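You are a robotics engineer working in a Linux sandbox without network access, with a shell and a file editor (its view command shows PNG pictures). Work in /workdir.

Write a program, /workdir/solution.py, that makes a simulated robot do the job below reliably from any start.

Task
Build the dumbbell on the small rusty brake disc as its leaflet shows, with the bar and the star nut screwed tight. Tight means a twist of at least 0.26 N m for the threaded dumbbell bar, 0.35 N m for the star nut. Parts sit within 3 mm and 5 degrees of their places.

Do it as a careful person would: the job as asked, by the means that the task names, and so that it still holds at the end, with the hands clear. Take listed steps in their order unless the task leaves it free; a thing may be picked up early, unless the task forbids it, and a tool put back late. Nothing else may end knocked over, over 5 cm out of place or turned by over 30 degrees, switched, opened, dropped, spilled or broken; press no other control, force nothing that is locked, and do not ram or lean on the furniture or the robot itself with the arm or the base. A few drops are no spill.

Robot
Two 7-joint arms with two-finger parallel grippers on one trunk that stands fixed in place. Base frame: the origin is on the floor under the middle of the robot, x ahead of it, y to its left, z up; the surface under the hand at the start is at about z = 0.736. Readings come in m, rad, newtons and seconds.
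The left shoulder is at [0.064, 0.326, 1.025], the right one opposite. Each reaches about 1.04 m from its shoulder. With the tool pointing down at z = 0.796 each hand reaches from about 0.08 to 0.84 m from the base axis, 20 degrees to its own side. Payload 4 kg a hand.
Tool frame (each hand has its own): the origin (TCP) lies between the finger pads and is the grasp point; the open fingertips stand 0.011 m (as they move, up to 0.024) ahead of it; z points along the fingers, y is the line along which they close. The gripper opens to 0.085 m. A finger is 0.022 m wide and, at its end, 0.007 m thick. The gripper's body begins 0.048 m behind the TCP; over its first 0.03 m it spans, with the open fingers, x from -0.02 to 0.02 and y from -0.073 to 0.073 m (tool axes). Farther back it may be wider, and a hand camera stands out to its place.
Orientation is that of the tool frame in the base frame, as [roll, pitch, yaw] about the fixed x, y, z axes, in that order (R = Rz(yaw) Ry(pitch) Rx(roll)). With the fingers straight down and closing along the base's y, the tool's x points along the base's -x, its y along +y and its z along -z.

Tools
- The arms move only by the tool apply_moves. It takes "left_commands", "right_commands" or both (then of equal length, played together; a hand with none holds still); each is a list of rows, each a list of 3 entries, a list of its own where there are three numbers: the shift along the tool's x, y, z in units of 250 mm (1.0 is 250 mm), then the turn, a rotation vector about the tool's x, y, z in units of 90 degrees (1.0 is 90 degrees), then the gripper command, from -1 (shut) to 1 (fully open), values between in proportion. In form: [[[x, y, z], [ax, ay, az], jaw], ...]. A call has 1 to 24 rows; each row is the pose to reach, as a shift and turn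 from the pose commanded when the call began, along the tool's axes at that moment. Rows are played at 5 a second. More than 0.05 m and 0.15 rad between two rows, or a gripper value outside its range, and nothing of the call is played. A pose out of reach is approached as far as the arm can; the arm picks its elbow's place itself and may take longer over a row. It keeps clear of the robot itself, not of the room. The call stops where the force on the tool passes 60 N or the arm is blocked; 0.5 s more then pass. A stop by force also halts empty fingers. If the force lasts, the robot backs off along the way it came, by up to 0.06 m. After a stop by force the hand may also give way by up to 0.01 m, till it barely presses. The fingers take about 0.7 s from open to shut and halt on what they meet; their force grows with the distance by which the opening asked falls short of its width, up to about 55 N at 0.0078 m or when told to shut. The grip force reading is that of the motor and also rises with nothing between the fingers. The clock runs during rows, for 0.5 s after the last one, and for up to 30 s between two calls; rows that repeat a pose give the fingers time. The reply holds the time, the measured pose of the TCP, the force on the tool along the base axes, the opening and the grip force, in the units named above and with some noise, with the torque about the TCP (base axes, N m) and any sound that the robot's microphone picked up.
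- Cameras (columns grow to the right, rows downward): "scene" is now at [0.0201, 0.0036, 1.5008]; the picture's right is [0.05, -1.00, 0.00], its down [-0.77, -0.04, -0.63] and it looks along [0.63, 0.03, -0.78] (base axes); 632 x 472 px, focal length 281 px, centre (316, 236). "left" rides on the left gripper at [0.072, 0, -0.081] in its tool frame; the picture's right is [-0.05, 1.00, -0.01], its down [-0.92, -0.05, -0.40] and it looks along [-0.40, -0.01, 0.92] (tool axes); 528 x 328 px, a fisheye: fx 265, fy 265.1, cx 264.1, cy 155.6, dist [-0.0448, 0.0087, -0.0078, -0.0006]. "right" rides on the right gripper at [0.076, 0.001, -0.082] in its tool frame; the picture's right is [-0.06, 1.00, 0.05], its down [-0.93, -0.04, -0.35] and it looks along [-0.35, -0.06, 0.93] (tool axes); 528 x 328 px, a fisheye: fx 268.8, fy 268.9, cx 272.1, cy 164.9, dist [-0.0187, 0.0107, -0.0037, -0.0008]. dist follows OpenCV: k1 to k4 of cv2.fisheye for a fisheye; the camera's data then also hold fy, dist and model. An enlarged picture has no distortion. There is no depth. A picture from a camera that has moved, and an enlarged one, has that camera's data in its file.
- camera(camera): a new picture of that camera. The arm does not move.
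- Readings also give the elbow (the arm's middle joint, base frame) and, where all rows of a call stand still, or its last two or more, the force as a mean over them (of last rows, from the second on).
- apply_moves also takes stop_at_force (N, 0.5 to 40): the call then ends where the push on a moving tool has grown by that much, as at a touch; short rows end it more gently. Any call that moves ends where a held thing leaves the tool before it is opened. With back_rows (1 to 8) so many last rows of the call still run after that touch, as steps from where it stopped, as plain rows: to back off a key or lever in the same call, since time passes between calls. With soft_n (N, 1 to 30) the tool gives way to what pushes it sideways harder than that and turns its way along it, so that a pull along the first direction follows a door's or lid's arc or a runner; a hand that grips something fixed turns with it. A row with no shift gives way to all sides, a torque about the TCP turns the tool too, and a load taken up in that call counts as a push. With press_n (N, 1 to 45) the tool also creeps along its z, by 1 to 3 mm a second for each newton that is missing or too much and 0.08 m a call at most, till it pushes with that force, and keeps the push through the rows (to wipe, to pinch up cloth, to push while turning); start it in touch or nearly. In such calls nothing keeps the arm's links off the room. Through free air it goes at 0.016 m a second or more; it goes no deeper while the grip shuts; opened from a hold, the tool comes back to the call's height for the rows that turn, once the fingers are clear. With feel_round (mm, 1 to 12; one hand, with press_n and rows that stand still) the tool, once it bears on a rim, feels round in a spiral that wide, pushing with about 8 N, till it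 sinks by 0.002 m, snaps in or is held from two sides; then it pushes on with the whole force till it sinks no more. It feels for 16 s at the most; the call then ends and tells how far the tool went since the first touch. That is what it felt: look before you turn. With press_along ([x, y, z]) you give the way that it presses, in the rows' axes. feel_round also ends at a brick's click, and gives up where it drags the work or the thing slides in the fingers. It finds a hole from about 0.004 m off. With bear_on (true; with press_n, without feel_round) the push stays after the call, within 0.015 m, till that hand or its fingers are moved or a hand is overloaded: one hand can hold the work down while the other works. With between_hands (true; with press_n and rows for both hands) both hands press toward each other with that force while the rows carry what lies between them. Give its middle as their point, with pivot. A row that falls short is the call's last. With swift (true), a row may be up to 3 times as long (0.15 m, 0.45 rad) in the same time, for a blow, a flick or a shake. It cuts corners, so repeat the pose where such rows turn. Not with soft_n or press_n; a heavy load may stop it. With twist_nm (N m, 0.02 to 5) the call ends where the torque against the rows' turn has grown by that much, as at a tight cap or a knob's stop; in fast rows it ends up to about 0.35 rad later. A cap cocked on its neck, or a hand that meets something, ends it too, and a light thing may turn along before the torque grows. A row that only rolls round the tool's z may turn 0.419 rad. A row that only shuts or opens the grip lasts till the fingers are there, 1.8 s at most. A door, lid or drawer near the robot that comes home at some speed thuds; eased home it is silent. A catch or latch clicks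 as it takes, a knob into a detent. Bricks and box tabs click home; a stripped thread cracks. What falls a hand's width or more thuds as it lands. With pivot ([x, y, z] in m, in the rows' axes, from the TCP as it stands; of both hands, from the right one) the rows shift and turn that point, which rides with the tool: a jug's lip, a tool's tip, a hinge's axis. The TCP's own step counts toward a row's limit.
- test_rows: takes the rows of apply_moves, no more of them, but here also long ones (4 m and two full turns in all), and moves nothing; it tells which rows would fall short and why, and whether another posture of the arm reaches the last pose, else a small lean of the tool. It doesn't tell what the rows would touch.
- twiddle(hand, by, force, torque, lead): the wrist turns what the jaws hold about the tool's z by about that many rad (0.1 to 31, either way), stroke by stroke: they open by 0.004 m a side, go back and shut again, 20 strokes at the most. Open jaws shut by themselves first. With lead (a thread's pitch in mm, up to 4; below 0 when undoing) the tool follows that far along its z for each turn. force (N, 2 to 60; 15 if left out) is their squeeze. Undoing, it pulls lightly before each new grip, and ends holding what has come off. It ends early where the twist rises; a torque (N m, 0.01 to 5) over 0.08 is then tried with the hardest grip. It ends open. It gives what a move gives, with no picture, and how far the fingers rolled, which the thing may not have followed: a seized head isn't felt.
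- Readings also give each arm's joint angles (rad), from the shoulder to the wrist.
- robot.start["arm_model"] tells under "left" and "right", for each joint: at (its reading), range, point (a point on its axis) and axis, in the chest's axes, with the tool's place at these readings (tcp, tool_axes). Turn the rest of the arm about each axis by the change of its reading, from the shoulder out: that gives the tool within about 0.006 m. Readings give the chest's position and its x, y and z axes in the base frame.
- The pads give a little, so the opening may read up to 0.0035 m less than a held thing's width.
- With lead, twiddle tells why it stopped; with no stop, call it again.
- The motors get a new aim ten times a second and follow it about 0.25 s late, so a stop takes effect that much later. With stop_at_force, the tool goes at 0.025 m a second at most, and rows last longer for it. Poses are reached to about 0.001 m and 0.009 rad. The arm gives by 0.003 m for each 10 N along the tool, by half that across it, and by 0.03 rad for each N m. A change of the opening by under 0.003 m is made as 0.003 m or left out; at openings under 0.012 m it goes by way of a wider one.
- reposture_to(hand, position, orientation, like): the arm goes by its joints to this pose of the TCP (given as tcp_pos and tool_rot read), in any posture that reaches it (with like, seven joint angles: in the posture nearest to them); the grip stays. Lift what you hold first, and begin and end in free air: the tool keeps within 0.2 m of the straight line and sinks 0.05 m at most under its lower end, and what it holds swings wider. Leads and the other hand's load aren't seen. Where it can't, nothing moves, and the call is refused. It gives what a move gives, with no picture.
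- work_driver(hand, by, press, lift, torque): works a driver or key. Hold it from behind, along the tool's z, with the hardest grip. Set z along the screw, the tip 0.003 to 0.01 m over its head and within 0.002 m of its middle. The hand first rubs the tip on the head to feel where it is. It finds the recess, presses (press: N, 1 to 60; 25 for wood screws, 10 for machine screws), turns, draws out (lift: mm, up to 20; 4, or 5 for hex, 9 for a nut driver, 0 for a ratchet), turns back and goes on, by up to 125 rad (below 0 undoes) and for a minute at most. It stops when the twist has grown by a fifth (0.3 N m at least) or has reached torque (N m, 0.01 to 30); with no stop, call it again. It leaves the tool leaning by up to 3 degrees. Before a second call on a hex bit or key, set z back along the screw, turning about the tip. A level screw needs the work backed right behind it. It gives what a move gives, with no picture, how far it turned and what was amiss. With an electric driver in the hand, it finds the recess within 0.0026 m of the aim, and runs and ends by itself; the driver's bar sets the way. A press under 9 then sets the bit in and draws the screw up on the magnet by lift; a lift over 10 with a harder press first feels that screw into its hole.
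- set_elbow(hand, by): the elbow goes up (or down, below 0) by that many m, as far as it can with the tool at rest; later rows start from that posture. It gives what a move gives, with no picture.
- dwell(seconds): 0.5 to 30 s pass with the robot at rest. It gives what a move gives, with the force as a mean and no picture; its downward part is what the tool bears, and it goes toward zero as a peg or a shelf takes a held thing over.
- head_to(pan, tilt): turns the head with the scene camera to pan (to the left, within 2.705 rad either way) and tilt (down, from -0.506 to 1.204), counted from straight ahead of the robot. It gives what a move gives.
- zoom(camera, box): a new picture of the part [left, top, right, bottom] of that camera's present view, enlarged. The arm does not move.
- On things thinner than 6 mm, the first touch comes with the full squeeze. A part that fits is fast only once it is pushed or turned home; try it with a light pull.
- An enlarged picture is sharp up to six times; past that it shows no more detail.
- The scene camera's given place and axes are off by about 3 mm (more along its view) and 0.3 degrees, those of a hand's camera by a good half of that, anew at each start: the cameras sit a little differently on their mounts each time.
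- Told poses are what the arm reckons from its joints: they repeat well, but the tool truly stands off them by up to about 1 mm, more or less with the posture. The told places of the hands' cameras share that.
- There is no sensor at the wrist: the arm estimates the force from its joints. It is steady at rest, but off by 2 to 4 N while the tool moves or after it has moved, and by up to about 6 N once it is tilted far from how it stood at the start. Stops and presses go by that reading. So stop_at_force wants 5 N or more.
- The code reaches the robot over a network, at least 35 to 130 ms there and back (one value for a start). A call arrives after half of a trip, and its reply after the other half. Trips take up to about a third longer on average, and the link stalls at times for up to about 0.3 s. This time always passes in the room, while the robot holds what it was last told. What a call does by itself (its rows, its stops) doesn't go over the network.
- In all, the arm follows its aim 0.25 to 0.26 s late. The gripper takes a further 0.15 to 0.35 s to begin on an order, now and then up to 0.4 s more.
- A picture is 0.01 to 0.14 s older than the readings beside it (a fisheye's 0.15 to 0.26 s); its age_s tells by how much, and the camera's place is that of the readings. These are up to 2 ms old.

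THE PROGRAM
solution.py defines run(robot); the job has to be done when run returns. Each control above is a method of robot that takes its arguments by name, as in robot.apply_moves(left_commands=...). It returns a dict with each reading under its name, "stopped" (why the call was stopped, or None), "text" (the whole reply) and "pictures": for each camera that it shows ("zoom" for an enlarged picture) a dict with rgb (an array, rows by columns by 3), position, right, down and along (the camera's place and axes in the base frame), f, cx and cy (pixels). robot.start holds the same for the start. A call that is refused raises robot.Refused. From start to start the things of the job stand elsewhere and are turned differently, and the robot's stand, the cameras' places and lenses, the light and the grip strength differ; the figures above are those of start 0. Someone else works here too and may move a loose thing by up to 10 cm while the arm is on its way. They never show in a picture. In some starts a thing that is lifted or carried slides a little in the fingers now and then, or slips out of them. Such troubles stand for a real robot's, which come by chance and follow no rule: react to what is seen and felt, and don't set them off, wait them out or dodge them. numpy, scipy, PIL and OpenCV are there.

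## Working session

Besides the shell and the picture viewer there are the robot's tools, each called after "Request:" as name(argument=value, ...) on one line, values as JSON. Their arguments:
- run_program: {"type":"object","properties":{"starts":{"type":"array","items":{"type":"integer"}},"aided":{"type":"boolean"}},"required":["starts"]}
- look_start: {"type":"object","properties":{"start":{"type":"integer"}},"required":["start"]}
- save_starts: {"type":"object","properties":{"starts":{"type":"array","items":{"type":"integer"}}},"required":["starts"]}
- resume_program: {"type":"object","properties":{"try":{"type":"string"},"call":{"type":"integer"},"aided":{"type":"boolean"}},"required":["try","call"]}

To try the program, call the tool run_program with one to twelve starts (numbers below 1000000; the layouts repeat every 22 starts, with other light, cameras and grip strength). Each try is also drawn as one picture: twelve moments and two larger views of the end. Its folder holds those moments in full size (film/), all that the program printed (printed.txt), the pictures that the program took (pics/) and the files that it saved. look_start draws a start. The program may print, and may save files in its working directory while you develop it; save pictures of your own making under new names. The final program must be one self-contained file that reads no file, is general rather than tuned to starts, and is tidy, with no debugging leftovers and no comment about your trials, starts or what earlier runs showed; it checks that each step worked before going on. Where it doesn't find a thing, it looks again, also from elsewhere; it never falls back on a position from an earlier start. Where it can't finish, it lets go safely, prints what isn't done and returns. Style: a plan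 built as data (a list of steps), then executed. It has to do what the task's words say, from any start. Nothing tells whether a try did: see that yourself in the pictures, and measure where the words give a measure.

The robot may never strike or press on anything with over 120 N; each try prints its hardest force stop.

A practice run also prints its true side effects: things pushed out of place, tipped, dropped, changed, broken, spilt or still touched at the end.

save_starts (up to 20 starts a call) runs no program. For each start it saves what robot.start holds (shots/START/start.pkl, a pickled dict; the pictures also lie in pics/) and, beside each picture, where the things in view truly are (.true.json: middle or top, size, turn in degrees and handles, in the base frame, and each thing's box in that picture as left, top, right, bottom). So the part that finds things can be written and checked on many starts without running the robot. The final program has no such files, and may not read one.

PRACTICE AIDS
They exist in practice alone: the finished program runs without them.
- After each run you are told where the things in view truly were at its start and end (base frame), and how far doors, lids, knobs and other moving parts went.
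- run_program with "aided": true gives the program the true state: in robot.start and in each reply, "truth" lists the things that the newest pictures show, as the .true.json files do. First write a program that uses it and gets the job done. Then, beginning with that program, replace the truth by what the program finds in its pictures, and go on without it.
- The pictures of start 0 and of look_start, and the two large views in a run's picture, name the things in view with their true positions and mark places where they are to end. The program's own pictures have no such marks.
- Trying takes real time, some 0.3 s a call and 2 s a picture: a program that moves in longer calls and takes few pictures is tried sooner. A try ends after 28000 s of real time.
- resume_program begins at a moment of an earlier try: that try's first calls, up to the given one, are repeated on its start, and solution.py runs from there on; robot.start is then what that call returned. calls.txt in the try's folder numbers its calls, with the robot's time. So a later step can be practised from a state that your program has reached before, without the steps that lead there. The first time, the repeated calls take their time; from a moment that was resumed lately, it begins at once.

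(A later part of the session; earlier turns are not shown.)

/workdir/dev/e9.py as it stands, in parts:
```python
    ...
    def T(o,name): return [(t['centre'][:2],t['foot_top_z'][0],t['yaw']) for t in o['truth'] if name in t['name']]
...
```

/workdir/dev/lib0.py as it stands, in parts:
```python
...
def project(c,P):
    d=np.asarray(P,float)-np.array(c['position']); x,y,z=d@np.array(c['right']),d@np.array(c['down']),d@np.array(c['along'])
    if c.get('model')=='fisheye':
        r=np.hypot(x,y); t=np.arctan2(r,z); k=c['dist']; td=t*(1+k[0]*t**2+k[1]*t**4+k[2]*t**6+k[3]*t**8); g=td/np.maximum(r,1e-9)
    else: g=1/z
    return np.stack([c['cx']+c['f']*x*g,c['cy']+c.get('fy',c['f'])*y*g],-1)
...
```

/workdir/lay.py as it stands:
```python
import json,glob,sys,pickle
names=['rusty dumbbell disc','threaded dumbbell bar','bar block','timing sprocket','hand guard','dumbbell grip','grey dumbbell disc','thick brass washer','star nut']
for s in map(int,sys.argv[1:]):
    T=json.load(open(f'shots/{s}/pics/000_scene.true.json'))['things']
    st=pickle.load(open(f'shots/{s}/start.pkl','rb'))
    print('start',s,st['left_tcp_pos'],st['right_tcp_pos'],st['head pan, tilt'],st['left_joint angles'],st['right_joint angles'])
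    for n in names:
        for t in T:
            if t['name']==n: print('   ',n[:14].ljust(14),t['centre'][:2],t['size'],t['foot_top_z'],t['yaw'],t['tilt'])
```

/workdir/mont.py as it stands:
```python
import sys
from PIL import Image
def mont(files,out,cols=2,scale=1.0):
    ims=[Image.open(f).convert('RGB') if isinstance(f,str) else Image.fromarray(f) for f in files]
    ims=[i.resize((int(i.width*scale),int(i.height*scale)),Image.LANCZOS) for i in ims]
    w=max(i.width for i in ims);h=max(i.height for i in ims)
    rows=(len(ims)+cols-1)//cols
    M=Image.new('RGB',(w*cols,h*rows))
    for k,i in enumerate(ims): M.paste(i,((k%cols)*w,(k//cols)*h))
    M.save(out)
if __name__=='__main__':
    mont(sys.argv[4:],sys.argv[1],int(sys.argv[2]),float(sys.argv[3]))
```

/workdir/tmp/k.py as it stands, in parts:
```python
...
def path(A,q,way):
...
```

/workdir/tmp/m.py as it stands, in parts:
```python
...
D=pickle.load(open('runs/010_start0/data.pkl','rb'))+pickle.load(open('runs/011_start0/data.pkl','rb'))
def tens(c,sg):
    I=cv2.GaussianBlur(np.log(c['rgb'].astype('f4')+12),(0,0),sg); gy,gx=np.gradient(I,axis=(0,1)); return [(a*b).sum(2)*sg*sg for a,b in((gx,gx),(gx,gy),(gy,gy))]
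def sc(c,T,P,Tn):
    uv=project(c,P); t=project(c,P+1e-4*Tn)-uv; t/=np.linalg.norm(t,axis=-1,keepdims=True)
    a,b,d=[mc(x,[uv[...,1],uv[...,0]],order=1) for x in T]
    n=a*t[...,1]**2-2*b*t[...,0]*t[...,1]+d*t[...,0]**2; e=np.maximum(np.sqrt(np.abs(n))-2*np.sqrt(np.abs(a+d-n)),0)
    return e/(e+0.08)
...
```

View /workdir/tmp/c.png

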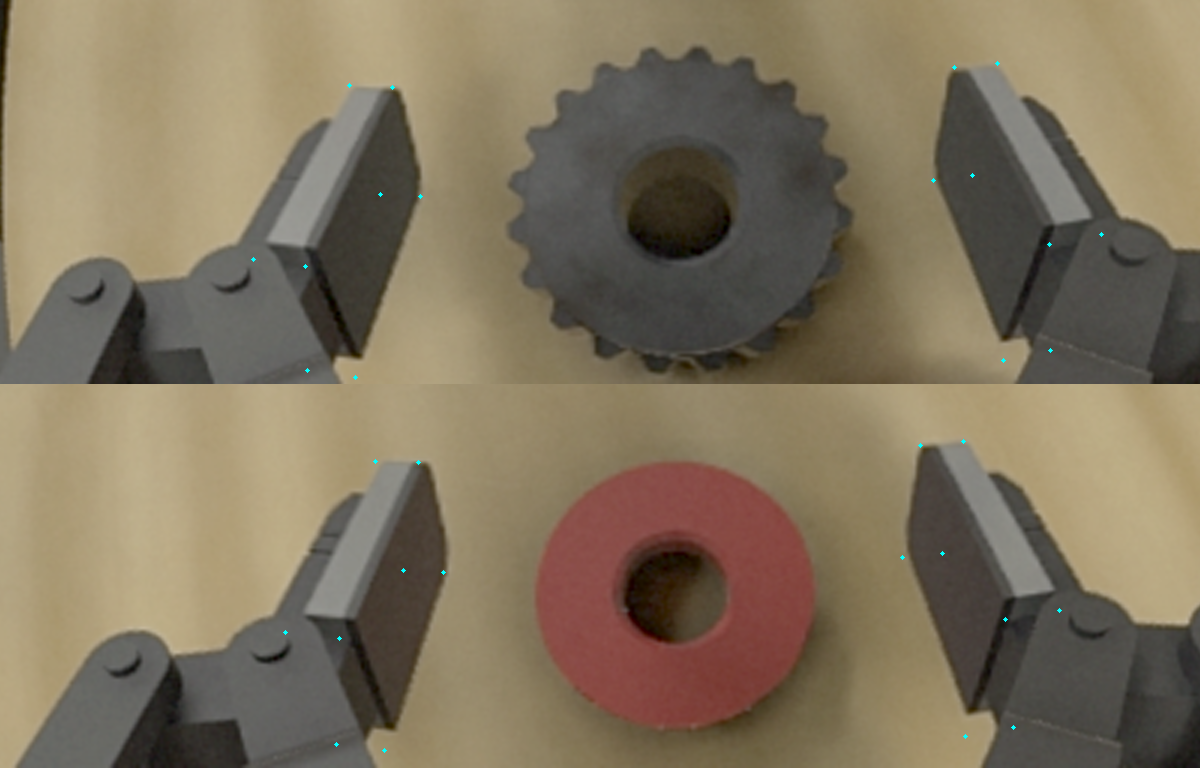

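Request:
save_starts(starts=[22,23,24,25,26,27,28,29,30,31,32,33,44,45,46,47,48,49,50,51])

```text
shots/22: start.pkl, pics/000_scene.true.json, pics/000_right.true.json, pics/000_left.true.json
shots/23: start.pkl, pics/000_scene.true.json, pics/000_right.true.json, pics/000_left.true.json
shots/24: start.pkl, pics/000_scene.true.json, pics/000_right.true.json, pics/000_left.true.json
shots/25: start.pkl, pics/000_scene.true.json, pics/000_right.true.json, pics/000_left.true.json
shots/26: start.pkl, pics/000_scene.true.json, pics/000_right.true.json, pics/000_left.true.json
shots/27: start.pkl, pics/000_scene.true.json, pics/000_right.true.json, pics/000_left.true.json
shots/28: start.pkl, pics/000_scene.true.json, pics/000_right.true.json, pics/000_left.true.json
shots/29: start.pkl, pics/000_scene.true.json, pics/000_right.true.json, pics/000_left.true.json
shots/30: start.pkl, pics/000_scene.true.json, pics/000_right.true.json, pics/000_left.true.json
shots/31: start.pkl, pics/000_scene.true.json, pics/000_right.true.json, pics/000_left.true.json
shots/32: start.pkl, pics/000_scene.true.json, pics/000_right.true.json, pics/000_left.true.json
shots/33: start.pkl, pics/000_scene.true.json, pics/000_right.true.json, pics/000_left.true.json
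shots/44: start.pkl, pics/000_scene.true.json, pics/000_right.true.json, pics/000_left.true.json
shots/45: start.pkl, pics/000_scene.true.json, pics/000_right.true.json, pics/000_left.true.json
shots/46: start.pkl, pics/000_scene.true.json, pics/000_right.true.json, pics/000_left.true.json
shots/47: start.pkl, pics/000_scene.true.json, pics/000_right.true.json, pics/000_left.true.json
shots/48: start.pkl, pics/000_scene.true.json, pics/000_right.true.json, pics/000_left.true.json
shots/49: start.pkl, pics/000_scene.true.json, pics/000_right.true.json, pics/000_left.true.json
shots/50: start.pkl, pics/000_scene.true.json, pics/000_right.true.json, pics/000_left.true.json
shots/51: start.pkl, pics/000_scene.true.json, pics/000_right.true.json, pics/000_left.true.json
```

```bash
cd /workdir && cat > tmp/pad.py <<'EOF'
import sys,glob; sys.path[:0]=['dev','.','tmp']
from m import *
np.set_printoptions(precision=2,suppress=True,linewidth=150)
V=[]
for f in sorted(glob.glob('shots/*/start.pkl')):
    S=pickle.load(open(f,'rb'))
    for h in('left','right'):
        c=S['pictures'][h]; V.append((c,tens(c,1.8),tens(c,0.8),np.array(S[h+'_tcp_pos']),Rot.from_euler('xyz',S[h+'_tool_rot']).as_matrix()))
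def model(g):
    a,yi,yo,zt,zr,zt2,zr2=g; t=np.linspace(.15,.85,10)[:,None]; P=[];T=[]
    for s in(-1,1):
        for A,B in(((a,yi,zr),(a,yi,zt)),((-a,yi,zr),(-a,yi,zt)),((a,yo,zr),(a,yo,zt)),((a,yi,zt),(-a,yi,zt)),((a,yi,zr),(-a,yi,zr)),((a,yi,zt2),(a,yo,zt2)),((a,yi,zr2),(a,yo,zr2))):
            A=np.array(A)*[1,s,1];B=np.array(B)*[1,s,1]; P.append(A+(B-A)*t); T.append((B-A)/np.linalg.norm(B-A)+0*t)
    return np.vstack(P)/1e3,np.vstack(T)
def S_(v,M,d,k): return sc(v[0],v[k],v[3]+(M[0]-np.array(d)[...,None,:]/1e3)@v[4].T,M[1]@v[4].T)
g=np.array([11,42.5,49,11,-24,10.5,-23.5]); G=np.stack(np.meshgrid(*[np.arange(-6,6.1,1)]*3),-1).reshape(-1,3)
M=model(g); ds=[G[S_(v,M,G,1).mean(-1).argmax()] for v in V]
for it in range(4):
    M=model(g)
    ds=np.array([minimize(lambda d:-S_(v,M,d,2).mean(),d,method='Nelder-Mead',options=dict(initial_simplex=d+np.r_[[[0,0,0]],np.eye(3)*.5],xatol=.02)).x for v,d in zip(V,ds)])
    print('mean',ds.mean(0),'sd',ds.std(0))
    r=minimize(lambda g:-np.mean([S_(v,M_,d,2).mean() for M_ in[model(np.r_[g[0],42.55,g[2:]])] for v,d in zip(V,ds)]),g,method='Nelder-Mead',options=dict(initial_simplex=g+np.r_[np.zeros((1,7)),np.eye(7)*.4],xatol=.02)); g=r.x; g[1]=42.55; print(g,r.fun)
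M=model(g); E=np.array([S_(v,M,d,2) for v,d in zip(V,ds)]); print(E.reshape(len(V),2,7,10).mean((0,1,3)),np.sort(E.mean(1))[:5],np.abs(ds).max(0))
print('cam pos',[f(np.array([v[4].T@(v[0]['position']-v[3]) for v in V]),axis=0)*1e3 for f in(np.min,np.max)],[f(np.array([v[4].T@v[0]['along'] for v in V]),axis=0) for f in(np.min,np.max)],[f([[v[0]['f'],v[0]['cy']] for v in V],axis=0) for f in(np.min,np.max)])
EOF
python3 tmp/pad.py
```

```text
mean [ 0.3  -0.27  1.63] sd [1.29 1.25 2.25]
[ 10.78  42.55  49.19  12.35 -23.94  10.8  -23.8 ] -0.6084149433049263
mean [ 0.24 -0.26  1.64] sd [1.32 1.25 2.19]
[ 10.72  42.55  49.22  12.42 -23.91  10.85 -23.8 ] -0.6155492241144898
mean [ 0.2  -0.26  1.65] sd [1.32 1.24 2.18]
[ 10.7   42.55  49.22  12.45 -23.9   10.85 -23.81] -0.6163866913666246
mean [ 0.19 -0.26  1.66] sd [1.32 1.24 2.18]
[ 10.68  42.55  49.23  12.48 -23.89  10.86 -23.81] -0.616731690354148
[0.44 0.77 0.69 0.73 0.74 0.59 0.37] [0.52 0.54 0.54 0.55 0.55] [2.9  3.26 6.68]
cam pos [array([ 71.5 ,  -5.82, -87.95]), array([ 83.91,   7.18, -78.3 ])] [array([-0.5 , -0.07,  0.86]), array([-0.35,  0.07,  0.94])] [array([242.1, 155.6]), array([284.7, 173.8])]
```

```bash
cd /workdir
cat > tmp/dim.py <<'EOF'
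import sys,glob; sys.path[:0]=['dev','.','tmp']
from m import *
from scipy.signal import find_peaks
np.set_printoptions(precision=2,suppress=True,linewidth=150)
exec(open('tmp/pad.py').read().split('def model')[1].join(['def model','']).split('g=np.array')[0])
S=pickle.load(open('shots/0/start.pkl','rb')); dd={}
M=model([10.7,42.55,49.2,10.8,-25.55,9.2,-25.5]); G=np.stack(np.meshgrid(*[np.arange(-6,6.1,1)]*3),-1).reshape(-1,3)
def NM(f,x,st): return minimize(f,x,method='Nelder-Mead',options=dict(initial_simplex=x+np.r_[np.zeros((1,len(x))),np.eye(len(x))*st],xatol=.01)).x
for h in('left','right'):
    c=S['pictures'][h]; v=(c,tens(c,1.8),tens(c,0.8),np.array(S[h+'_tcp_pos']),Rot.from_euler('xyz',S[h+'_tool_rot']).as_matrix())
    dd[h]=NM(lambda d:-S_(v,M,d,2).mean(),G[S_(v,M,G,1).mean(-1).argmax()],.5)
print(dd)
a=np.linspace(0,2*np.pi,120,endpoint=False); U=np.c_[np.cos(a),np.sin(a),0*a]; Tn=np.c_[-np.sin(a),np.cos(a),0*a]; s=1.048; ims=[]
for i,h,C,r0 in((0,'right',[.425,-.199,.761],13.5),(2,'right',[.549,.054,1.0467],13.5),(3,'right',[.455,-.279,.7485],28.3),(5,'right',[.549,.053,1.034],28.3),(6,'right',[.743,.052,.846],17.3),(8,'right',[.549,.055,1.133],17.3),(15,'left',[.48,.278,.7885],18.8),(16,'left',[.549,.054,1.0745],18.8),(17,'left',[.549,.054,1.016],7),(18,'right',[.705,-.238,.7454],25),(21,'left',[.735,.349,.757],18),(22,'left',[.55,.054,1.0435],18)):
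    tag,c0,c,p,R,tru=D[i]; c=dict(c); c['position']=c['position']+R@dd[h]/1e3; C=np.array(C)
    T1,T2=tens(c,3),tens(c,1.0)
    f=lambda x,T:sc(c,T,C+(np.stack([x[...,0],x[...,1],0*x[...,0]],-1)[...,None,:]+x[...,2,None,None]*U)/1e3,Tn).mean(-1)
    g=G*[.5,.5,.15]+[0,0,r0]; x=NM(lambda x:-f(x,T2),g[f(g,T1).argmax()],.3); C=C+[x[0]/1e3,x[1]/1e3,0]
    rs=np.arange(4,90 if i==15 else 35,.05); e=sc(c,T2,C+rs[:,None,None]*U/1e3,Tn).mean(-1); pk=find_peaks(e,height=.17,distance=8)[0]
    print(i,x,[(round(float(rs[k]/s),2),round(float(e[k]),2)) for k in pk])
    w=(36 if r0 in(13.5,28.3,25,18) else 22); xx,yy=np.meshgrid(np.linspace(-w,w,300),np.linspace(w,-w,300)); uv=project(c,C+np.stack([xx,yy,0*xx],-1)/1e3).astype('f4')
    ims.append((255*(cv2.remap(c['rgb'],uv[...,0],uv[...,1],1)/255.)**.5).astype('u1'))
mont([ims[k] for k in(1,4,6,8,10)],'tmp/c.png',5,1)
EOF
python3 tmp/dim.py
```

```text
{'left': array([ 0.4 ,  0.93, -1.76]), 'right': array([-0.82, -0.32, -1.97])}
0 [ 0.61  0.49 11.87] [(9.45, 0.27), (11.31, 0.46), (28.15, 0.23)]
2 [-0.21 -0.23 12.5 ] [(10.21, 0.36), (11.93, 0.58), (26.67, 0.5), (27.15, 0.42)]
3 [ 0.67  0.15 27.97] [(8.21, 0.21), (10.31, 0.61), (11.98, 0.46), (26.67, 0.64)]
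5 [ 0.54 -0.28 28.03] [(7.44, 0.26), (7.82, 0.21), (10.4, 0.48), (12.07, 0.42), (26.77, 0.64)]
6 [-0.91 -0.94 16.96] [(10.26, 0.57), (11.93, 0.38), (16.17, 0.87)]
8 [ 0.63 -0.53 16.74] [(9.64, 0.3), (10.83, 0.24), (11.88, 0.4), (15.98, 0.69)]
15 [ 0.75 -0.45 18.48] [(10.07, 0.48), (12.5, 0.68), (17.65, 0.7)]
16 [-0.08 -1.15 18.37] [(9.16, 0.19), (11.16, 0.21), (12.36, 0.78), (17.51, 0.82)]
17 [ 0.16 -1.15  6.43] [(6.15, 0.87)]
18 [-0.15 -1.03 24.7 ] [(8.83, 0.28), (10.31, 0.6), (12.02, 0.3), (23.57, 0.58)]
21 [ 0.08 -0.62 17.3 ] [(8.16, 0.49), (9.92, 0.68), (16.51, 0.61)]
22 [ 0.01 -0.62 17.27] [(7.35, 0.25), (8.64, 0.18), (9.88, 0.85), (16.46, 0.7), (26.72, 0.28)]
```

View /workdir/tmp/c.png

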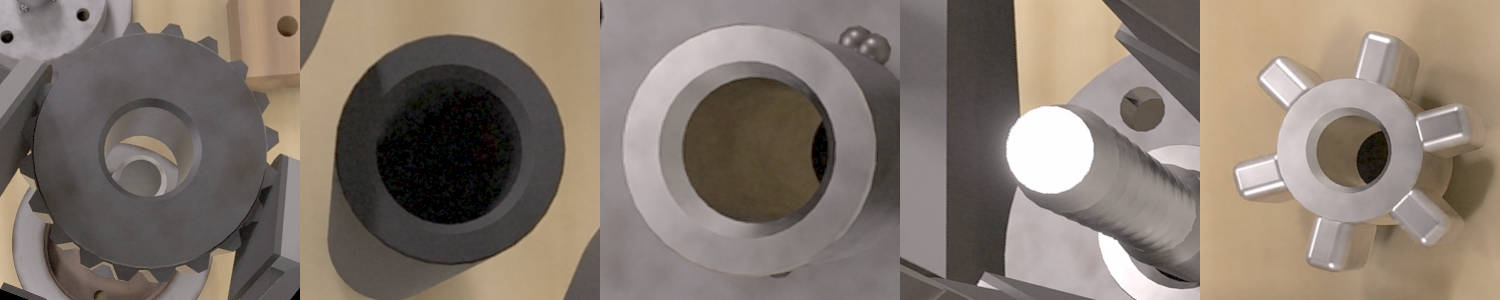

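```bash
cd /workdir
cat > tmp/col.py <<'EOF'
import sys,glob,json; sys.path[:0]=['dev','.','tmp']
from m import *
np.set_printoptions(precision=2,suppress=True,linewidth=150)
a=np.linspace(0,2*np.pi,24,endpoint=False); U=np.c_[np.cos(a),np.sin(a),0*a]; out={}; Z=[]
def col(c,P):
    uv=project(c,P); return np.median([np.log(mc(c['rgb'][...,k].astype(float),[uv[:,1],uv[:,0]],order=1)+6) for k in range(3)],axis=1)
for f in sorted(glob.glob('shots/*/start.pkl')):
    c=pickle.load(open(f,'rb'))['pictures']['scene']; T=json.load(open(f[:-9]+'pics/000_scene.true.json'))['things']
    d=T[0]; s=d['size'][0]/.17; z0=d['foot_top_z'][0]; Z.append([s,z0,*d['centre'][:2]])
    w=col(c,np.array([[x,y,z0] for x in np.arange(.33,.62,.02) for y in np.arange(-.35,.3,.02)]))
    for t in T:
        for n,r,z in(('rusty',73,30),('rusty d',38,8),('grey',45,30),('timing',19,24),('hand g',19,12),('dumbbell grip',4,60),('thick brass',18,9),('threaded',21,34),('star',15,20),('black pulley',18,16),('bar block',36,30)):
            if t['name'].startswith(n):
                v=col(c,np.r_[t['centre'][:2],z0+z*s/1e3]+U*r*s/1e3)-w; out.setdefault(n,[]).append([v[:2].mean(),v[0]-v[1],v[1]-v[2]])
    out.setdefault('wood',[]).append([w[:2].mean(),w[0]-w[1],w[1]-w[2]])
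    v=col(c,np.array([.4,.65,z0])+U*.05)-w; out.setdefault('green',[]).append([v[:2].mean(),v[0]-v[1],v[1]-v[2]])
for n,v in out.items(): print(n.ljust(14),len(v),*np.percentile(v,[0,50,100],axis=0).T)
print(np.min(Z,0),np.max(Z,0),np.round(np.array(Z)[:,1]*1e3))
EOF
python3 tmp/col.py; python3 lay.py 22 32 | cut -c1-62 | awk '{ if ($1=="start") printf "\n%s:", $2; else {match($0,/\[[^]]*\]/); printf " %s%s", substr($1,1,4), substr($0,RSTART,RLENGTH)} }'
```

```text
rusty          32 [-0.71 -0.53 -0.34] [-0.3  -0.16 -0.06] [-0.43 -0.25 -0.1 ]
rusty d        32 [-1.36 -1.04 -0.8 ] [-0.05  0.08  0.17] [-0.26 -0.1   0.11]
timing         64 [-1.23 -0.97 -0.75] [-0.3  -0.17 -0.08] [-0.49 -0.29 -0.13]
hand g         64 [-0.77 -0.47 -0.26] [0.63 0.81 1.  ] [-0.46 -0.13  0.18]
dumbbell grip  32 [-1.84 -1.65 -1.45] [-0.27 -0.11  0.02] [-0.42 -0.22 -0.03]
grey           32 [-0.82 -0.63 -0.43] [-0.31 -0.18 -0.06] [-0.45 -0.28 -0.12]
thick brass    32 [-0.51 -0.24 -0.08] [-0.08 -0.01  0.08] [0.2  0.38 0.52]
threaded       32 [-1.58 -1.33 -1.14] [-0.21 -0.04  0.14] [-0.34 -0.17  0.03]
star           32 [-1.26 -0.3  -0.09] [-0.25 -0.15 -0.06] [-0.39 -0.22 -0.08]
bar block      18 [-0.71 -0.62 -0.3 ] [-0.02  0.09  0.21] [-0.07  0.06  0.21]
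black pulley   11 [-1.52 -1.37 -1.2 ] [-0.21 -0.17 -0.1 ] [-0.43 -0.28 -0.17]
wood           32 [4.4  4.66 4.84] [-0.01  0.21  0.35] [0.12 0.31 0.45]
green          32 [-0.52 -0.03  0.08] [-0.51 -0.4  -0.25] [-0.32 -0.1   0.11]
[ 0.92  0.73  0.51 -0.04] [1.08 0.75 0.59 0.07] [736. 742. 731. 734. 741. 736. 742. 741. 739. 742. 741. 744. 747. 739. 739. 731. 731. 734. 742. 736. 742. 741. 739. 742. 741. 741. 744. 747. 744.
 747. 739. 731.]

22: rust[0.542, 0.055] thre[0.706, 0.248] timi[0.454, -0.088] timi[0.425, -0.199] hand[0.608, -0.125] hand[0.455, -0.279] dumb[0.743, 0.052] grey[0.48, 0.278] thic[0.705, -0.238] star[0.735, 0.349]
32: rust[0.535, 0.071] thre[0.647, 0.239] bar[0.647, 0.239] timi[0.649, 0.377] timi[0.387, -0.145] hand[0.658, -0.143] hand[0.659, -0.269] dumb[0.612, -0.101] grey[0.505, 0.257] thic[0.475, -0.225] star[0.406, -0.023]
```

```bash
cd /workdir
mkdir -p src && cat > src/a_data.py <<'EOF'
"""Builds the brake disc dumbbell: screws the bar into the rusty disc, stacks the
parts on it in the leaflet's order and tightens the star nut."""
from dataclasses import dataclass, field, replace

import cv2
import numpy as np
from scipy.ndimage import map_coordinates, maximum_filter
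from scipy.optimize import minimize
from scipy.spatial.transform import Rotation

PLAN = [
    {"do": "find", "part": "rusty disc"},
    {"do": "fit", "part": "bar", "rests_at": 11.5},
    {"do": "screw", "part": "bar", "rests_at": 6, "torque": 0.26},
    {"do": "fit", "part": "sprocket", "rests_at": 23},
    {"do": "fit", "part": "guard", "rests_at": 47},
    {"do": "fit", "part": "grip", "rests_at": 59},
    {"do": "fit", "part": "guard", "rests_at": 164},
    {"do": "fit", "part": "sprocket", "rests_at": 176},
    {"do": "fit", "part": "grey disc", "rests_at": 191},
    {"do": "fit", "part": "washer", "rests_at": 241},
    {"do": "fit", "part": "star nut", "rests_at": 261},
    {"do": "screw", "part": "star nut", "rests_at": 250, "torque": 0.35},
]

UP = np.array([0.0, 0.0, 1.0])
SIDE = {"left": 1, "right": -1}
BENCH_GUESS = 0.74


@dataclass(frozen=True)
class Shape:
    """A round part. Lengths, like the plan's heights, are in kit units (about 1 mm,
    measured at each start) and heights count from the part's foot."""
    tubes: tuple           # solid pieces: inner radius, outer radius, bottom, top
    circles: tuple         # sharp edges: radius, height; the first is the reference
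    face: tuple = ()       # rings (radius, height) that show the part's colour
    colour: tuple = ()     # log brightness, red/green and green/blue against the bench
    spread: tuple = ()     # how much each of these may differ
    held_by: tuple = ()    # radius at which it is gripped, height of the fingertips
    tilts: tuple = ()      # leans of the tool that suit it, the best first

    @property
    def radius(self):
        return max(t[1] for t in self.tubes)

    @property
    def height(self):
        return max(t[3] for t in self.tubes)


# At this lean the bar passes in front of the gripper's body and camera.
SLANT = 0.98

SHAPES = {
    "rusty disc": Shape(
        tubes=((60, 85, 24, 30), (0, 63, 0, 5), (60, 63, 0, 24), (8, 17, 0, 19)),
        circles=((85, 30), (60, 30)),
        face=((66, 30), (78, 30)), colour=(-0.53, -0.16, -0.25), spread=(0.35, 0.13, 0.17)),
    "grey disc": Shape(
        tubes=((0, 85, 0, 6), (0, 63, 0, 30), (10.5, 18, 30, 50)),
        circles=((17.5, 50), (12.5, 50), (10.5, 48), (63, 30), (85, 6)),
        face=((28, 30), (40, 30), (54, 30)), colour=(-0.63, -0.18, -0.28),
        spread=(0.35, 0.13, 0.17), held_by=(18, 34), tilts=(0, 0.4)),
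    "bar": Shape(
        tubes=((0, 8, 0, 13), (0, 30, 13, 17), (0, 10, 17, 243), (0, 8, 243, 259), (0, 6, 259, 261)),
        circles=((30, 17), (6, 261), (8, 259)),
        face=((18, 17), (25, 17)), colour=(-1.33, -0.06, -0.17), spread=(0.35, 0.18, 0.22),
        held_by=(10, 85), tilts=(1.2,)),
    "grip": Shape(
        tubes=((10.5, 16.4, 0, 105),), circles=((16, 105), (12, 105), (10.5, 103.5), (16.2, 0.3)),
        face=((7, 25), (7, 60), (7, 95)), colour=(-1.7, -0.11, -0.22), spread=(0.4, 0.2, 0.25),
        held_by=(16.5, 50), tilts=(SLANT,)),
    "sprocket": Shape(
        tubes=((10.5, 31, 0, 23.5),), circles=((27, 24), (12, 24), (10.5, 22.5)),
        face=((16, 24), (24, 24)), colour=(-0.97, -0.17, -0.29), spread=(0.33, 0.14, 0.2),
        held_by=(30.7, 3), tilts=(SLANT,)),
    "guard": Shape(
        tubes=((10.5, 27, 0, 12),), circles=((26.7, 12), (12, 12), (10.5, 10.5)),
        face=((16, 12), (22, 12)), colour=(-0.47, 0.85, -0.13), spread=(0.45, 0.3, 0.4),
        held_by=(27, 1.5), tilts=(SLANT,)),
    "washer": Shape(
        tubes=((10.5, 24, 0, 9),), circles=((23.6, 9), (12, 9), (10.5, 7.5)),
        face=((15, 9), (20, 9)), colour=(-0.24, -0.01, 0.45), spread=(0.45, 0.13, 0.2),
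        held_by=(24, 1.2), tilts=(0, 0.5, SLANT)),
    "star nut": Shape(
        tubes=((8.4, 17, 0, 20), (17, 29, 2, 18)), circles=((16.5, 20), (10, 20), (8.4, 18.5)),
        face=((12, 20), (15, 20)), colour=(-0.4, -0.16, -0.25), spread=(0.9, 0.12, 0.15),
        held_by=(29, 3), tilts=(0, 0.5, SLANT)),
    "bar tip": Shape(tubes=((0, 8, 247, 259), (0, 6, 259, 261)), circles=((6, 261), (8, 259))),
    "block": Shape(tubes=((0, 57, 0, 30),), circles=()),
}
BAR_FOOT_IN_BLOCK = 17
HUB_TOP = 19
THREAD_PITCH = 2.0
LOBE = np.pi / 3


class Trouble(Exception):
    """A step did not work out."""


@dataclass(eq=False)
class Part:
    kind: str
    foot: np.ndarray       # middle of its lowest face
    unit: float            # metres to a kit unit
    turn: np.ndarray = field(default_factory=lambda: np.eye(3))
    match: float = 0.0     # how well its edges agreed with the picture, 0 to 1

    @property
    def shape(self):
        return SHAPES[self.kind]

    def at(self, height):
        return self.foot + self.turn[:, 2] * height * self.unit

    def place(self, points):
        return self.foot + self.unit * np.asarray(points) @ self.turn.T


# ---------------------------------------------------------------- geometry

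def rotation(vector):
    return Rotation.from_rotvec(vector).as_matrix()


def rotation_vector(matrix):
    return Rotation.from_matrix(matrix).as_rotvec()


def heading_of(vector):
    return np.arctan2(vector[1], vector[0])


def wrap(angle, period=2 * np.pi):
    return (angle + period / 2) % period - period / 2


def tool(heading, tilt):
    """Fingers leaning from straight down toward heading, with the camera on the upper side."""
    s, c = np.sin(tilt), np.cos(tilt)
    return rotation(heading * UP) @ np.array([[c, 0, s], [0, -1, 0], [s, 0, -c]])


def ring(radius, height, count):
    angle = np.arange(count) * 2 * np.pi / count
    return np.c_[radius * np.cos(angle), radius * np.sin(angle), np.full(count, float(height))]


def lattice(*axes):
    return np.stack(np.meshgrid(*axes, indexing="ij"), -1)


def fingertip(opening):
    """How far the fingertips stand ahead of the TCP."""
    return np.interp(opening, [0, 0.02, 0.05, 0.07, 0.085], [0.024, 0.0235, 0.020, 0.016, 0.011])


def finger_boxes(opening):
    """Fingers, knuckles and palm as boxes (low corner, high corner) in the tool frame."""
    tip, y = fingertip(opening), opening / 2
    half = [((-0.011, y, tip - 0.008), (0.011, y + 0.007, tip)),
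            ((-0.012, y, tip - 0.038), (0.012, y + 0.014, tip - 0.007)),
            ((-0.0195, y, tip - 0.072), (0.0195, y + 0.033, tip - 0.038))]
    mirrored = [((a[0], -b[1], a[2]), (b[0], -a[1], b[2])) for a, b in half]
    return half + mirrored + [((-0.0195, -0.073, -0.105), (0.0195, 0.073, -0.048))]


WRIST_BOXES = [((-0.038, -0.038, -0.2), (0.038, 0.038, -0.105)),
               ((-0.056, -0.02, -0.126), (-0.03, 0.02, -0.086)),
               ((0.03, -0.02, -0.126), (0.105, 0.02, -0.083)),
               ((0.03, -0.047, -0.175), (0.08, 0.047, -0.139))]


def hand_points(opening):
    """Points over the surface of the hand, in the tool frame."""
    points = []
    for low, high in finger_boxes(opening) + WRIST_BOXES:
        box = lattice(*[np.linspace(a, b, int((b - a) / 0.012) + 2) for a, b in zip(low, high)])
        points.append(box[((box == low) | (box == high)).any(-1)])
    return np.vstack(points)


def between(start, end, step, turn):
    """Poses along the straight way from start to end, without start itself."""
    shift, spin = end[0] - start[0], rotation_vector(start[1].T @ end[1])
    count = max(1, int(np.ceil(max(np.linalg.norm(shift) / step, np.linalg.norm(spin) / turn))))
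    return [(start[0] + shift * i / count, start[1] @ rotation(spin * i / count))
            for i in range(1, count + 1)]


EOF
cat > src/b_vision.py <<'EOF'
# ------------------------------------------------------------------ vision

class View:
    """A picture with its camera; hand is the (place, axes, opening) of a gripper in front of it."""

    def __init__(self, picture, shift=0.0, hand=None):
        self.picture, self.hand = picture, hand
        self.eye = np.asarray(picture["position"], float) + shift
        self.axes = np.array([picture[k] for k in ("right", "down", "along")], float)
        self.size = np.array(picture["rgb"].shape[1::-1])
        self.slopes = {}

    def pixels(self, points):
        c = self.picture
        x, y, z = np.moveaxis((np.asarray(points) - self.eye) @ self.axes.T, -1, 0)
        if c.get("model") == "fisheye":
            off = np.maximum(np.hypot(x, y), 1e-9)
            angle = np.arctan2(off, z)
            gain = angle * np.polyval([*c["dist"][::-1], 1], angle ** 2) / off
        else:
            gain = 1 / np.maximum(z, 1e-6)
        return np.stack([c["cx"] + c["f"] * x * gain, c["cy"] + c.get("fy", c["f"]) * y * gain], -1)

    def pixel_size(self, point):
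        return np.linalg.norm(point - self.eye) / self.picture["f"]

    def shows(self, points):
        """Which points lie in the picture and not behind the gripper."""
        uv = self.pixels(points)
        seen = ((uv > 2) & (uv < self.size - 3)).all(-1)
        if self.hand:
            place, axes, opening = self.hand
            eye = (self.eye - place) @ axes
            rays = (points - self.eye) @ axes + 1e-12
            for low, high in finger_boxes(opening):
                a, b = (np.array(low) - 0.001 - eye) / rays, (np.array(high) + 0.001 - eye) / rays
                enter, leave = np.minimum(a, b).max(-1), np.maximum(a, b).min(-1)
                seen &= ~((enter < leave) & (enter < 1) & (leave > 0))
        return seen

    @staticmethod
    def sample(planes, uv):
        return [map_coordinates(p, [uv[..., 1], uv[..., 0]], order=1) for p in planes]

    def edge(self, points, tangents, blur):
        """For each point, from 0 to 1, how clearly an edge runs along its tangent."""
        if blur not in self.slopes:
            smooth = cv2.GaussianBlur(np.log(self.picture["rgb"].astype("f4") + 12), (0, 0), blur)
            gy, gx = np.gradient(smooth, axis=(0, 1))
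            self.slopes[blur] = [(a * b).sum(2) * blur ** 2 for a, b in ((gx, gx), (gx, gy), (gy, gy))]
        uv = self.pixels(points)
        way = self.pixels(points + 1e-4 * tangents) - uv
        u, v = np.moveaxis(way / (np.linalg.norm(way, axis=-1, keepdims=True) + 1e-12), -1, 0)
        xx, xy, yy = self.sample(self.slopes[blur], uv)
        across = np.abs(xx * v * v - 2 * xy * u * v + yy * u * u)
        strength = np.maximum(np.sqrt(across) - 2 * np.sqrt(np.abs(xx + yy - across)), 0)
        return strength / (strength + 0.08)

    def colours(self):
        """Log brightness, red over green and green over blue of each pixel."""
        smooth = cv2.GaussianBlur(self.picture["rgb"].astype("f4"), (0, 0), 0.8)
        r, g, b = np.moveaxis(np.log(smooth + 6), -1, 0)
        return np.dstack([(r + g) / 2, r - g, g - b])

    def covered(self, parts, margin):
        """The pixels that these parts take up."""
        mask = np.zeros(self.size[::-1], "u1")
        for part in parts:
            for _, radius, bottom, top in part.shape.tubes:
                rim = np.vstack([ring(radius + margin, z, 24) for z in (bottom, top)])
                hull = cv2.convexHull(self.pixels(part.place(rim)).round().astype("i4"))
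                cv2.fillConvexPoly(mask, hull, 1)
        return mask


def stitch(pictures):
    """Joins enlarged pictures of one camera at rest into a single one."""
    first = pictures[0]
    sizes = [np.array(p["rgb"].shape[1::-1]) for p in pictures]
    centres = [np.array([p["cx"], p["cy"]]) for p in pictures]
    gains = [first["f"] / p["f"] for p in pictures]
    centre = np.max([c * g for c, g in zip(centres, gains)], 0)
    size = (centre + np.max([(s - c) * g for s, c, g in zip(sizes, centres, gains)], 0)).astype(int)
    rgb = np.zeros((size[1], size[0], 3), "u1")
    for picture, own, gain in zip(pictures, centres, gains):
        cv2.warpAffine(picture["rgb"], np.c_[gain * np.eye(2), centre - gain * own], tuple(size.tolist()),
                       dst=rgb, borderMode=cv2.BORDER_TRANSPARENT)
    return dict(first, rgb=rgb, cx=centre[0], cy=centre[1])


def climb(merit, start, step):
    """The nearest peak of merit."""
    simplex = start + np.vstack([np.zeros(len(start)), step * np.eye(len(start))])
    options = {"initial_simplex": simplex, "xatol": step / 30, "fatol": 1e-3}
    return minimize(lambda x: -merit(x), start, method="Nelder-Mead", options=options).x


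def line(start, end, count):
    """Points and tangents along the middle of a straight edge."""
    start, span = np.array(start, float), np.subtract(end, start)
    share = np.linspace(0.12, 0.88, count)[:, None]
    return start + span * share, np.tile(span / np.linalg.norm(span), (count, 1))


def joined(edges):
    return np.vstack([e[0] for e in edges]), np.vstack([e[1] for e in edges])


def camera_error(picture, place, axes):
    """How far a hand's camera sits off its told place (tool axes), from the fully open pads."""
    x, inner, outer, tip, back = 0.0107, 0.04255, 0.0492, 0.0108, -0.0255
    ends = [((x, inner, back), (x, inner, tip)), ((-x, inner, back), (-x, inner, tip)),
            ((x, outer, back), (x, outer, tip)), ((x, inner, tip), (-x, inner, tip)),
            ((x, inner, back), (-x, inner, back)), ((x, inner, back), (x, outer, back)),
            ((x, inner, tip - 0.0016), (x, outer, tip - 0.0016))]
    points, tangents = joined([line(np.multiply(a, (1, s, 1)), np.multiply(b, (1, s, 1)), 10)
                               for a, b in ends for s in (1, -1)])
    view = View(picture)

    def merit(error, blur=0.8):
        return view.edge(place + (points - error[..., None, :]) @ axes.T, tangents @ axes.T, blur).mean(-1)

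    trials = lattice(*[np.arange(-n, n + 1) * 0.001 for n in (5, 5, 8)]).reshape(-1, 3)
    error = climb(merit, trials[merit(trials, 1.8).argmax()], 0.0005)
    return error, merit(error)


def outline(part, view):
    """Points and tangents, in the part's own frame, of the edges that this view can see."""
    eye = (view.eye - part.foot) @ part.turn / part.unit
    edges = []
    for radius, height in part.shape.circles:
        points = ring(radius, height, 40 + int(radius))
        edges.append((points, np.cross(UP, points) / radius))
    for _, radius, bottom, top in part.shape.tubes:
        if top - bottom > 1.4 * radius and np.hypot(*eye[:2]) > 1.2 * radius:
            for sign in (1, -1):
                angle = heading_of(eye) + sign * np.arccos(radius / np.hypot(*eye[:2]))
                x, y = radius * np.cos(angle), radius * np.sin(angle)
                edges.append(line((x, y, bottom), (x, y, top), 4 + int((top - bottom) / 4)))
    points, tangents = joined(edges)
    rays = (eye - points) / np.linalg.norm(eye - points, axis=1, keepdims=True)
    march = points + np.geomspace(1, 260, 50)[:, None, None] * rays
    out, z = np.hypot(march[..., 0], march[..., 1]), march[..., 2]
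    seen = view.shows(part.place(points))
    for inner, outer, bottom, top in part.shape.tubes:
        seen &= ~((out > inner + 1.5) & (out < outer - 0.5) & (z > bottom) & (z < top - 0.3)).any(0)
    return points[seen], tangents[seen]


def fit(view, part, reach, depth=0.0, lean=None):
    """The part where its edges lie in the picture: within reach across its axis, within
    depth along the line of sight and, if lean gives an axis, turned about that."""
    height = part.shape.circles[0][1]
    pixel = view.pixel_size(part.at(height))
    step = max(pixel, reach / 12, 0.0004)
    sight = (part.at(height) - view.eye) / np.linalg.norm(part.at(height) - view.eye)
    ways = np.array([part.turn[:, 0], part.turn[:, 1]] + ([sight] if depth else []))
    limits = np.array([reach, reach, depth][:len(ways)])

    def moved(x):
        turn = rotation(lean * x[-1] * 20) @ part.turn if len(x) > len(ways) else part.turn
        foot = part.at(height) + x[:len(ways)] @ ways - turn[:, 2] * height * part.unit
        return replace(part, foot=foot, turn=turn)

    def refine(x, blur):
        points, tangents = outline(moved(x), view)
        if len(points) < 20:
            return x, 0.0

        def merit(y):
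            trial = moved(y)
            doubt = 0.02 * np.sum((y[:len(ways)] / limits) ** 4) + 400 * np.sum(y[len(ways):] ** 2)
            return view.edge(trial.place(points), tangents @ trial.turn.T, blur).mean() - doubt

        x = climb(merit, x, blur * pixel)
        return x, merit(x)

    points, tangents = outline(part, view)
    if len(points) < 20:
        return replace(part, match=0.0)
    across = np.arange(-reach, reach + step / 2, step)
    trials = lattice(across, across, *([np.linspace(-depth, depth, 7)[1:-1]] if depth else []))
    coarse = round(max(1.0, 0.8 * step / pixel), 1)
    scores = view.edge(part.place(points) + (trials @ ways)[..., None, :], tangents @ part.turn.T, coarse).mean(-1)
    peaks = scores == maximum_filter(scores, 3)
    results = []
    for x in trials[peaks][np.argsort(-scores[peaks])[:3]]:
        if lean is not None:
            x = np.append(x, 0.0)
        if coarse > 1.5:
            x, _ = refine(x, coarse)
        results.append(refine(x, 1.0))
    x, match = max(results, key=lambda r: r[1])
    return replace(moved(x), match=match)


def fit_size(views, part):
    """Place and unit of length of an upright part from several views of it."""
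    outlines = [outline(part, view) for view in views]

    def moved(x):
        return replace(part, foot=part.foot + x[:3], unit=part.unit + x[3] / part.shape.radius)

    def merit(x, blur):
        return np.mean([v.edge(moved(x).place(p), t, blur).mean() for v, (p, t) in zip(views, outlines)])

    x = np.zeros(4)
    for blur in (5.0, 2.5, 1.0, 1.0):
        x = climb(lambda y: merit(y, blur), x, 0.0005 * blur)
    return replace(moved(x), match=merit(x, 1.0))


def lobe_heading(view, nut):
    """The heading of one of the star nut's six lobes."""
    sides = [((18, 4.5, 17), (28, 4.5, 17)), ((18, -4.5, 17), (28, -4.5, 17)), ((29, -4, 17), (29, 4, 17))]
    points, tangents = joined([line(a, b, 6) for a, b in sides])
    blur = round(max(1.0, 0.0008 / view.pixel_size(nut.foot)), 1)
    angles = np.radians(np.arange(360))
    turns = rotation(angles[:, None] * UP).transpose(0, 2, 1)
    scores = view.edge(nut.foot + nut.unit * points @ turns, tangents @ turns, blur).mean(-1)
    return angles[scores.reshape(6, 60).mean(0).argmax()]


class Bench:
    """What one wide view shows on the bench top."""
    CELL = 0.004
    XS, YS = np.arange(0.24, 0.96, CELL), np.arange(-0.62, 0.62, CELL)

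    def __init__(self, view, height, unit):
        self.view, self.unit = view, unit
        self.cells = lattice(self.XS, self.YS, [height])[:, :, 0]
        self.seen = view.shows(self.cells)
        colours = view.colours()
        self.colours = colours - self.usual(colours, -0.35, 0.3)
        self.wood = self.likeness((-0.1, 0, 0), (0.35, 0.1, 0.12))

    def usual(self, colours, right, left):
        """The colour that prevails on a strip of the bench."""
        x, y = self.cells[..., 0], self.cells[..., 1]
        strip = self.seen & (x > 0.33) & (x < 0.72) & (y > right) & (y < left)
        uv = self.view.pixels(self.cells[strip if strip.any() else self.seen])
        return np.median(View.sample(np.moveaxis(colours, -1, 0), uv), axis=1)

    def likeness(self, colour, spread):
        return np.exp(-0.5 * (((self.colours - colour) / spread) ** 2).sum(-1)).astype("f4")

    def mean_over(self, image, rings, lift):
        """For a part standing at each cell, the image's mean over rings round its axis."""
        total = 0.0
        for radius, height in rings:
            layer = View.sample([image], self.view.pixels(self.cells + UP * (height + lift) * self.unit))[0]
            spots = (ring(radius * self.unit / self.CELL, 0, 90)[:, :2]).round().astype(int)
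            kernel = np.zeros((2 * np.abs(spots).max() + 1,) * 2, "f4")
            np.add.at(kernel, tuple((spots + len(kernel) // 2).T), 1 / len(spots))
            total = total + cv2.filter2D(layer, -1, kernel, borderType=cv2.BORDER_CONSTANT)
        return total / len(rings)

    def find(self, kind, count, known):
        """Up to count parts of a kind, the clearest first, besides the known ones."""
        shape = SHAPES[kind]
        lift, around = (BAR_FOOT_IN_BLOCK, 70) if kind == "bar" else (0, shape.radius + 16)
        free = 1 - self.view.covered(known, 2).astype("f4")
        colour = self.mean_over(self.likeness(shape.colour, shape.spread) * free, shape.face, lift)
        colour -= 0.5 * self.mean_over(self.wood, shape.face, lift)
        halo = [(around, 8)]
        on_wood = self.mean_over(self.wood * free, halo, 0) / (self.mean_over(free, halo, 0) + 0.05)
        score = colour * np.clip(on_wood / 0.45, 0, 1)
        for other in known:
            apart = np.linalg.norm(self.cells[..., :2] - other.foot[:2], axis=-1)
            score[apart < 0.85 * (other.shape.radius + shape.radius) * self.unit] = 0
        peaks = (score == maximum_filter(score, 11)) & (score > 0.15)
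        rated = []
        for i in np.argsort(-score[peaks])[:count + 3]:
            guess = Part(kind, self.cells[peaks][i] + UP * lift * self.unit, self.unit)
            part = fit(self.view, guess, 0.014 if shape.radius > 50 else 0.009)
            rated.append((part.match * np.sqrt(score[peaks][i]), part))
        found = []
        for rating, part in sorted(rated, key=lambda r: -r[0]):
            alone = all(np.linalg.norm(part.foot - p.foot) > 1.7 * shape.radius * self.unit for p in found)
            if rating > 0.1 and alone:
                found.append(replace(part, match=rating))
        return found[:count]

    def clutter(self, known):
        """For each cell, how tall a thing that is no part of the kit could stand there."""
        beside = self.usual(self.colours, 0.48, 0.62)
        bare = np.maximum(self.wood, self.likeness(beside - (0.1, 0, 0), (0.35, 0.1, 0.12)))
        other = ((bare < 0.15) & (self.view.covered(known, 9) == 0)).astype("f4")
        taken = (View.sample([other], self.view.pixels(self.cells))[0] > 0.5) & (self.cells[..., 0] > 0.36)
        taken = cv2.morphologyEx(taken.astype("u1"), cv2.MORPH_OPEN, np.ones((3, 3), "u1"))
        taken = cv2.morphologyEx(taken, cv2.MORPH_CLOSE, np.ones((5, 5), "u1"))
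        heights = np.zeros(taken.shape, "f4")
        behind = np.full(len(self.YS), 0.3)
        for i in reversed(range(len(self.XS))):
            behind = heights[i] = np.minimum(behind + self.CELL, 0.3) * taken[i]
        return heights


def find_rusty_disc(view):
    """The rusty disc and a first measure of the kit's size, or None."""
    found = [part for unit in (0.00091, 0.00097, 0.00103, 0.00109)
             for part in Bench(view, BENCH_GUESS, unit).find("rusty disc", 1, [])]
    if not found:
        return None
    best = max(found, key=lambda p: p.match)
    sizes = [fit(view, replace(best, unit=best.unit * k), 0.005) for k in np.arange(0.96, 1.045, 0.01)]
    return max(sizes, key=lambda p: p.match)


EOF
cat > tmp/sv.py <<'EOF'
import sys,glob,json,pickle,time; sys.path[:0]=['.']
exec(open('src/a_data.py').read()+open('src/b_vision.py').read())
from mont import mont
np.set_printoptions(precision=2,suppress=True,linewidth=150)
NAME={'rusty disc':'rusty','grey disc':'grey','bar':'threaded','grip':'dumbbell grip','sprocket':'timing','guard':'hand g','washer':'thick brass','star nut':'star'}
def draw(view,parts,gamma=.6):
    im=(255*(view.picture['rgb']/255.)**gamma).astype('u1')
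    for p in parts:
        for u in view.pixels(p.place(outline(p,view)[0])): cv2.circle(im,tuple(np.round(u).astype(int)),0,(0,255,255),-1)
    return im
def test(tag,pic,T,stat):
    v=View(pic); d=find_rusty_disc(v); known=[d]; e0=d.foot[:2]-T[0]['centre'][:2]; B=Bench(v,BENCH_GUESS,d.unit); bad=[]
    stat.setdefault('rusty disc',[]).append((d.match,0,np.linalg.norm(e0)*1e3))
    for k,n in(('grey disc',1),('bar',1),('grip',1),('sprocket',2),('guard',2),('washer',1),('star nut',1)):
        f=B.find(k,n+1,known); tt=[t['centre'][:2] for t in T if t['name'].startswith(NAME[k])]
        if len(f)<len(tt): bad.append(k+' missing')
        for p in f[:n]:
            e=min([np.linalg.norm(p.foot[:2]-e0-t) for t in tt]+[9])
            if e>.008: bad.append((k,round(e,3),round(p.match,2)))
            else: stat.setdefault(k,[]).append((p.match,f[n].match if len(f)>n else 0,e*1e3))
        known+=f[:n]
    if bad or np.linalg.norm(e0)>.02: print(tag,e0*1e3,round(d.unit*170/T[0]['size'][0],3),bad)
    return v,known,B
if __name__=='__main__':
    stat={}; ims=[]; t=time.time()
    for s in(1,2,3):
        D=pickle.load(open(f'runs/003_start{s}/data.pkl','rb')); v,known,B=test(s,D['wide'],D['truth'],stat)
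        ims+=[draw(v,known),cv2.resize((np.sqrt(B.clutter(known)/.3)*255).astype('u1')[::-1,::-1],None,fx=2,fy=2)]
    mont(ims[2:4],'tmp/c.png',2,1); print(time.time()-t)
    for k,x in stat.items(): print(k,np.min(x,0)[0].round(2),np.max(x,0)[1:])
    stat={}
    for f in sorted(glob.glob('shots/*/start.pkl')):
        test(f[6:-10],pickle.load(open(f,'rb'))['pictures']['scene'],json.load(open(f[:-9]+'pics/000_scene.true.json'))['things'],stat)
    for k,x in stat.items(): print(k,np.min(x,0)[0].round(2),np.max(x,0)[1:])
EOF
python3 tmp/sv.py | sed 's/np.float64//g'
```

```text
3 [ 0.25 -6.16] 1.013 [('grip', (0.008), (0.32))]
4.670475959777832
rusty disc 0.65 [0.   6.64]
grey disc 0.49 [0.1 2.8]
bar 0.46 [0.17 4.78]
grip 0.39 [0.11 1.21]
sprocket 0.46 [0.15 2.87]
guard 0.42 [0.  5.4]
washer 0.31 [0.   4.08]
star nut 0.38 [0.19 2.65]
1 [ 1.39 -4.6 ] 1.025 [('bar', (0.676), (0.2)), ('star nut', (0.798), (0.25))]
11 [-1.44  3.19] 0.973 [('grip', (0.028), (0.31))]
2 [7.01 3.19] 1.032 [('star nut', (0.328), (0.23))]
24 [ 1.54 -2.08] 1.025 [('bar', (0.249), (0.16))]
28 [ 1.98 -2.89] 1.018 [('star nut', (0.131), (0.19))]
29 [ 3.97 -0.92] 1.038 [('guard', (0.008), (0.4)), ('star nut', (0.547), (0.23))]
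30 [ 1.26 -6.01] 1.028 [('grey disc', (0.025), (0.14)), ('star nut', (0.817), (0.17))]
31 [-7.02  2.49] 1.016 [('bar', (0.262), (0.16)), ('sprocket', (0.578), (0.11)), 'guard missing']
4 [1.56 2.37] 1.012 [('bar', (0.295), (0.18)), ('sprocket', (0.354), (0.15))]
47 [-9.63  1.54] 1.002 [('star nut', (0.817), (0.21))]
48 [-6.25  5.57] 1.012 [('bar', (0.494), (0.15)), ('guard', (0.011), (0.24))]
51 [-1.88  6.74] 1.028 [('star nut', (0.199), (0.28))]
7 [7.78 0.32] 1.028 [('star nut', (0.548), (0.35))]
8 [2.35 0.89] 1.028 [('star nut', (0.878), (0.18))]
9 [-11.7   4.8] 1.016 [('bar', (0.476), (0.15))]
rusty disc 0.59 [ 0.   12.64]
grey disc 0.41 [0.17 5.29]
bar 0.25 [0.21 6.41]
grip 0.44 [0.26 5.69]
sprocket 0.44 [0.18 5.52]
guard 0.12 [0.   7.71]
washer 0.14 [0.26 7.65]
star nut 0.17 [0.31 6.6 ]
```

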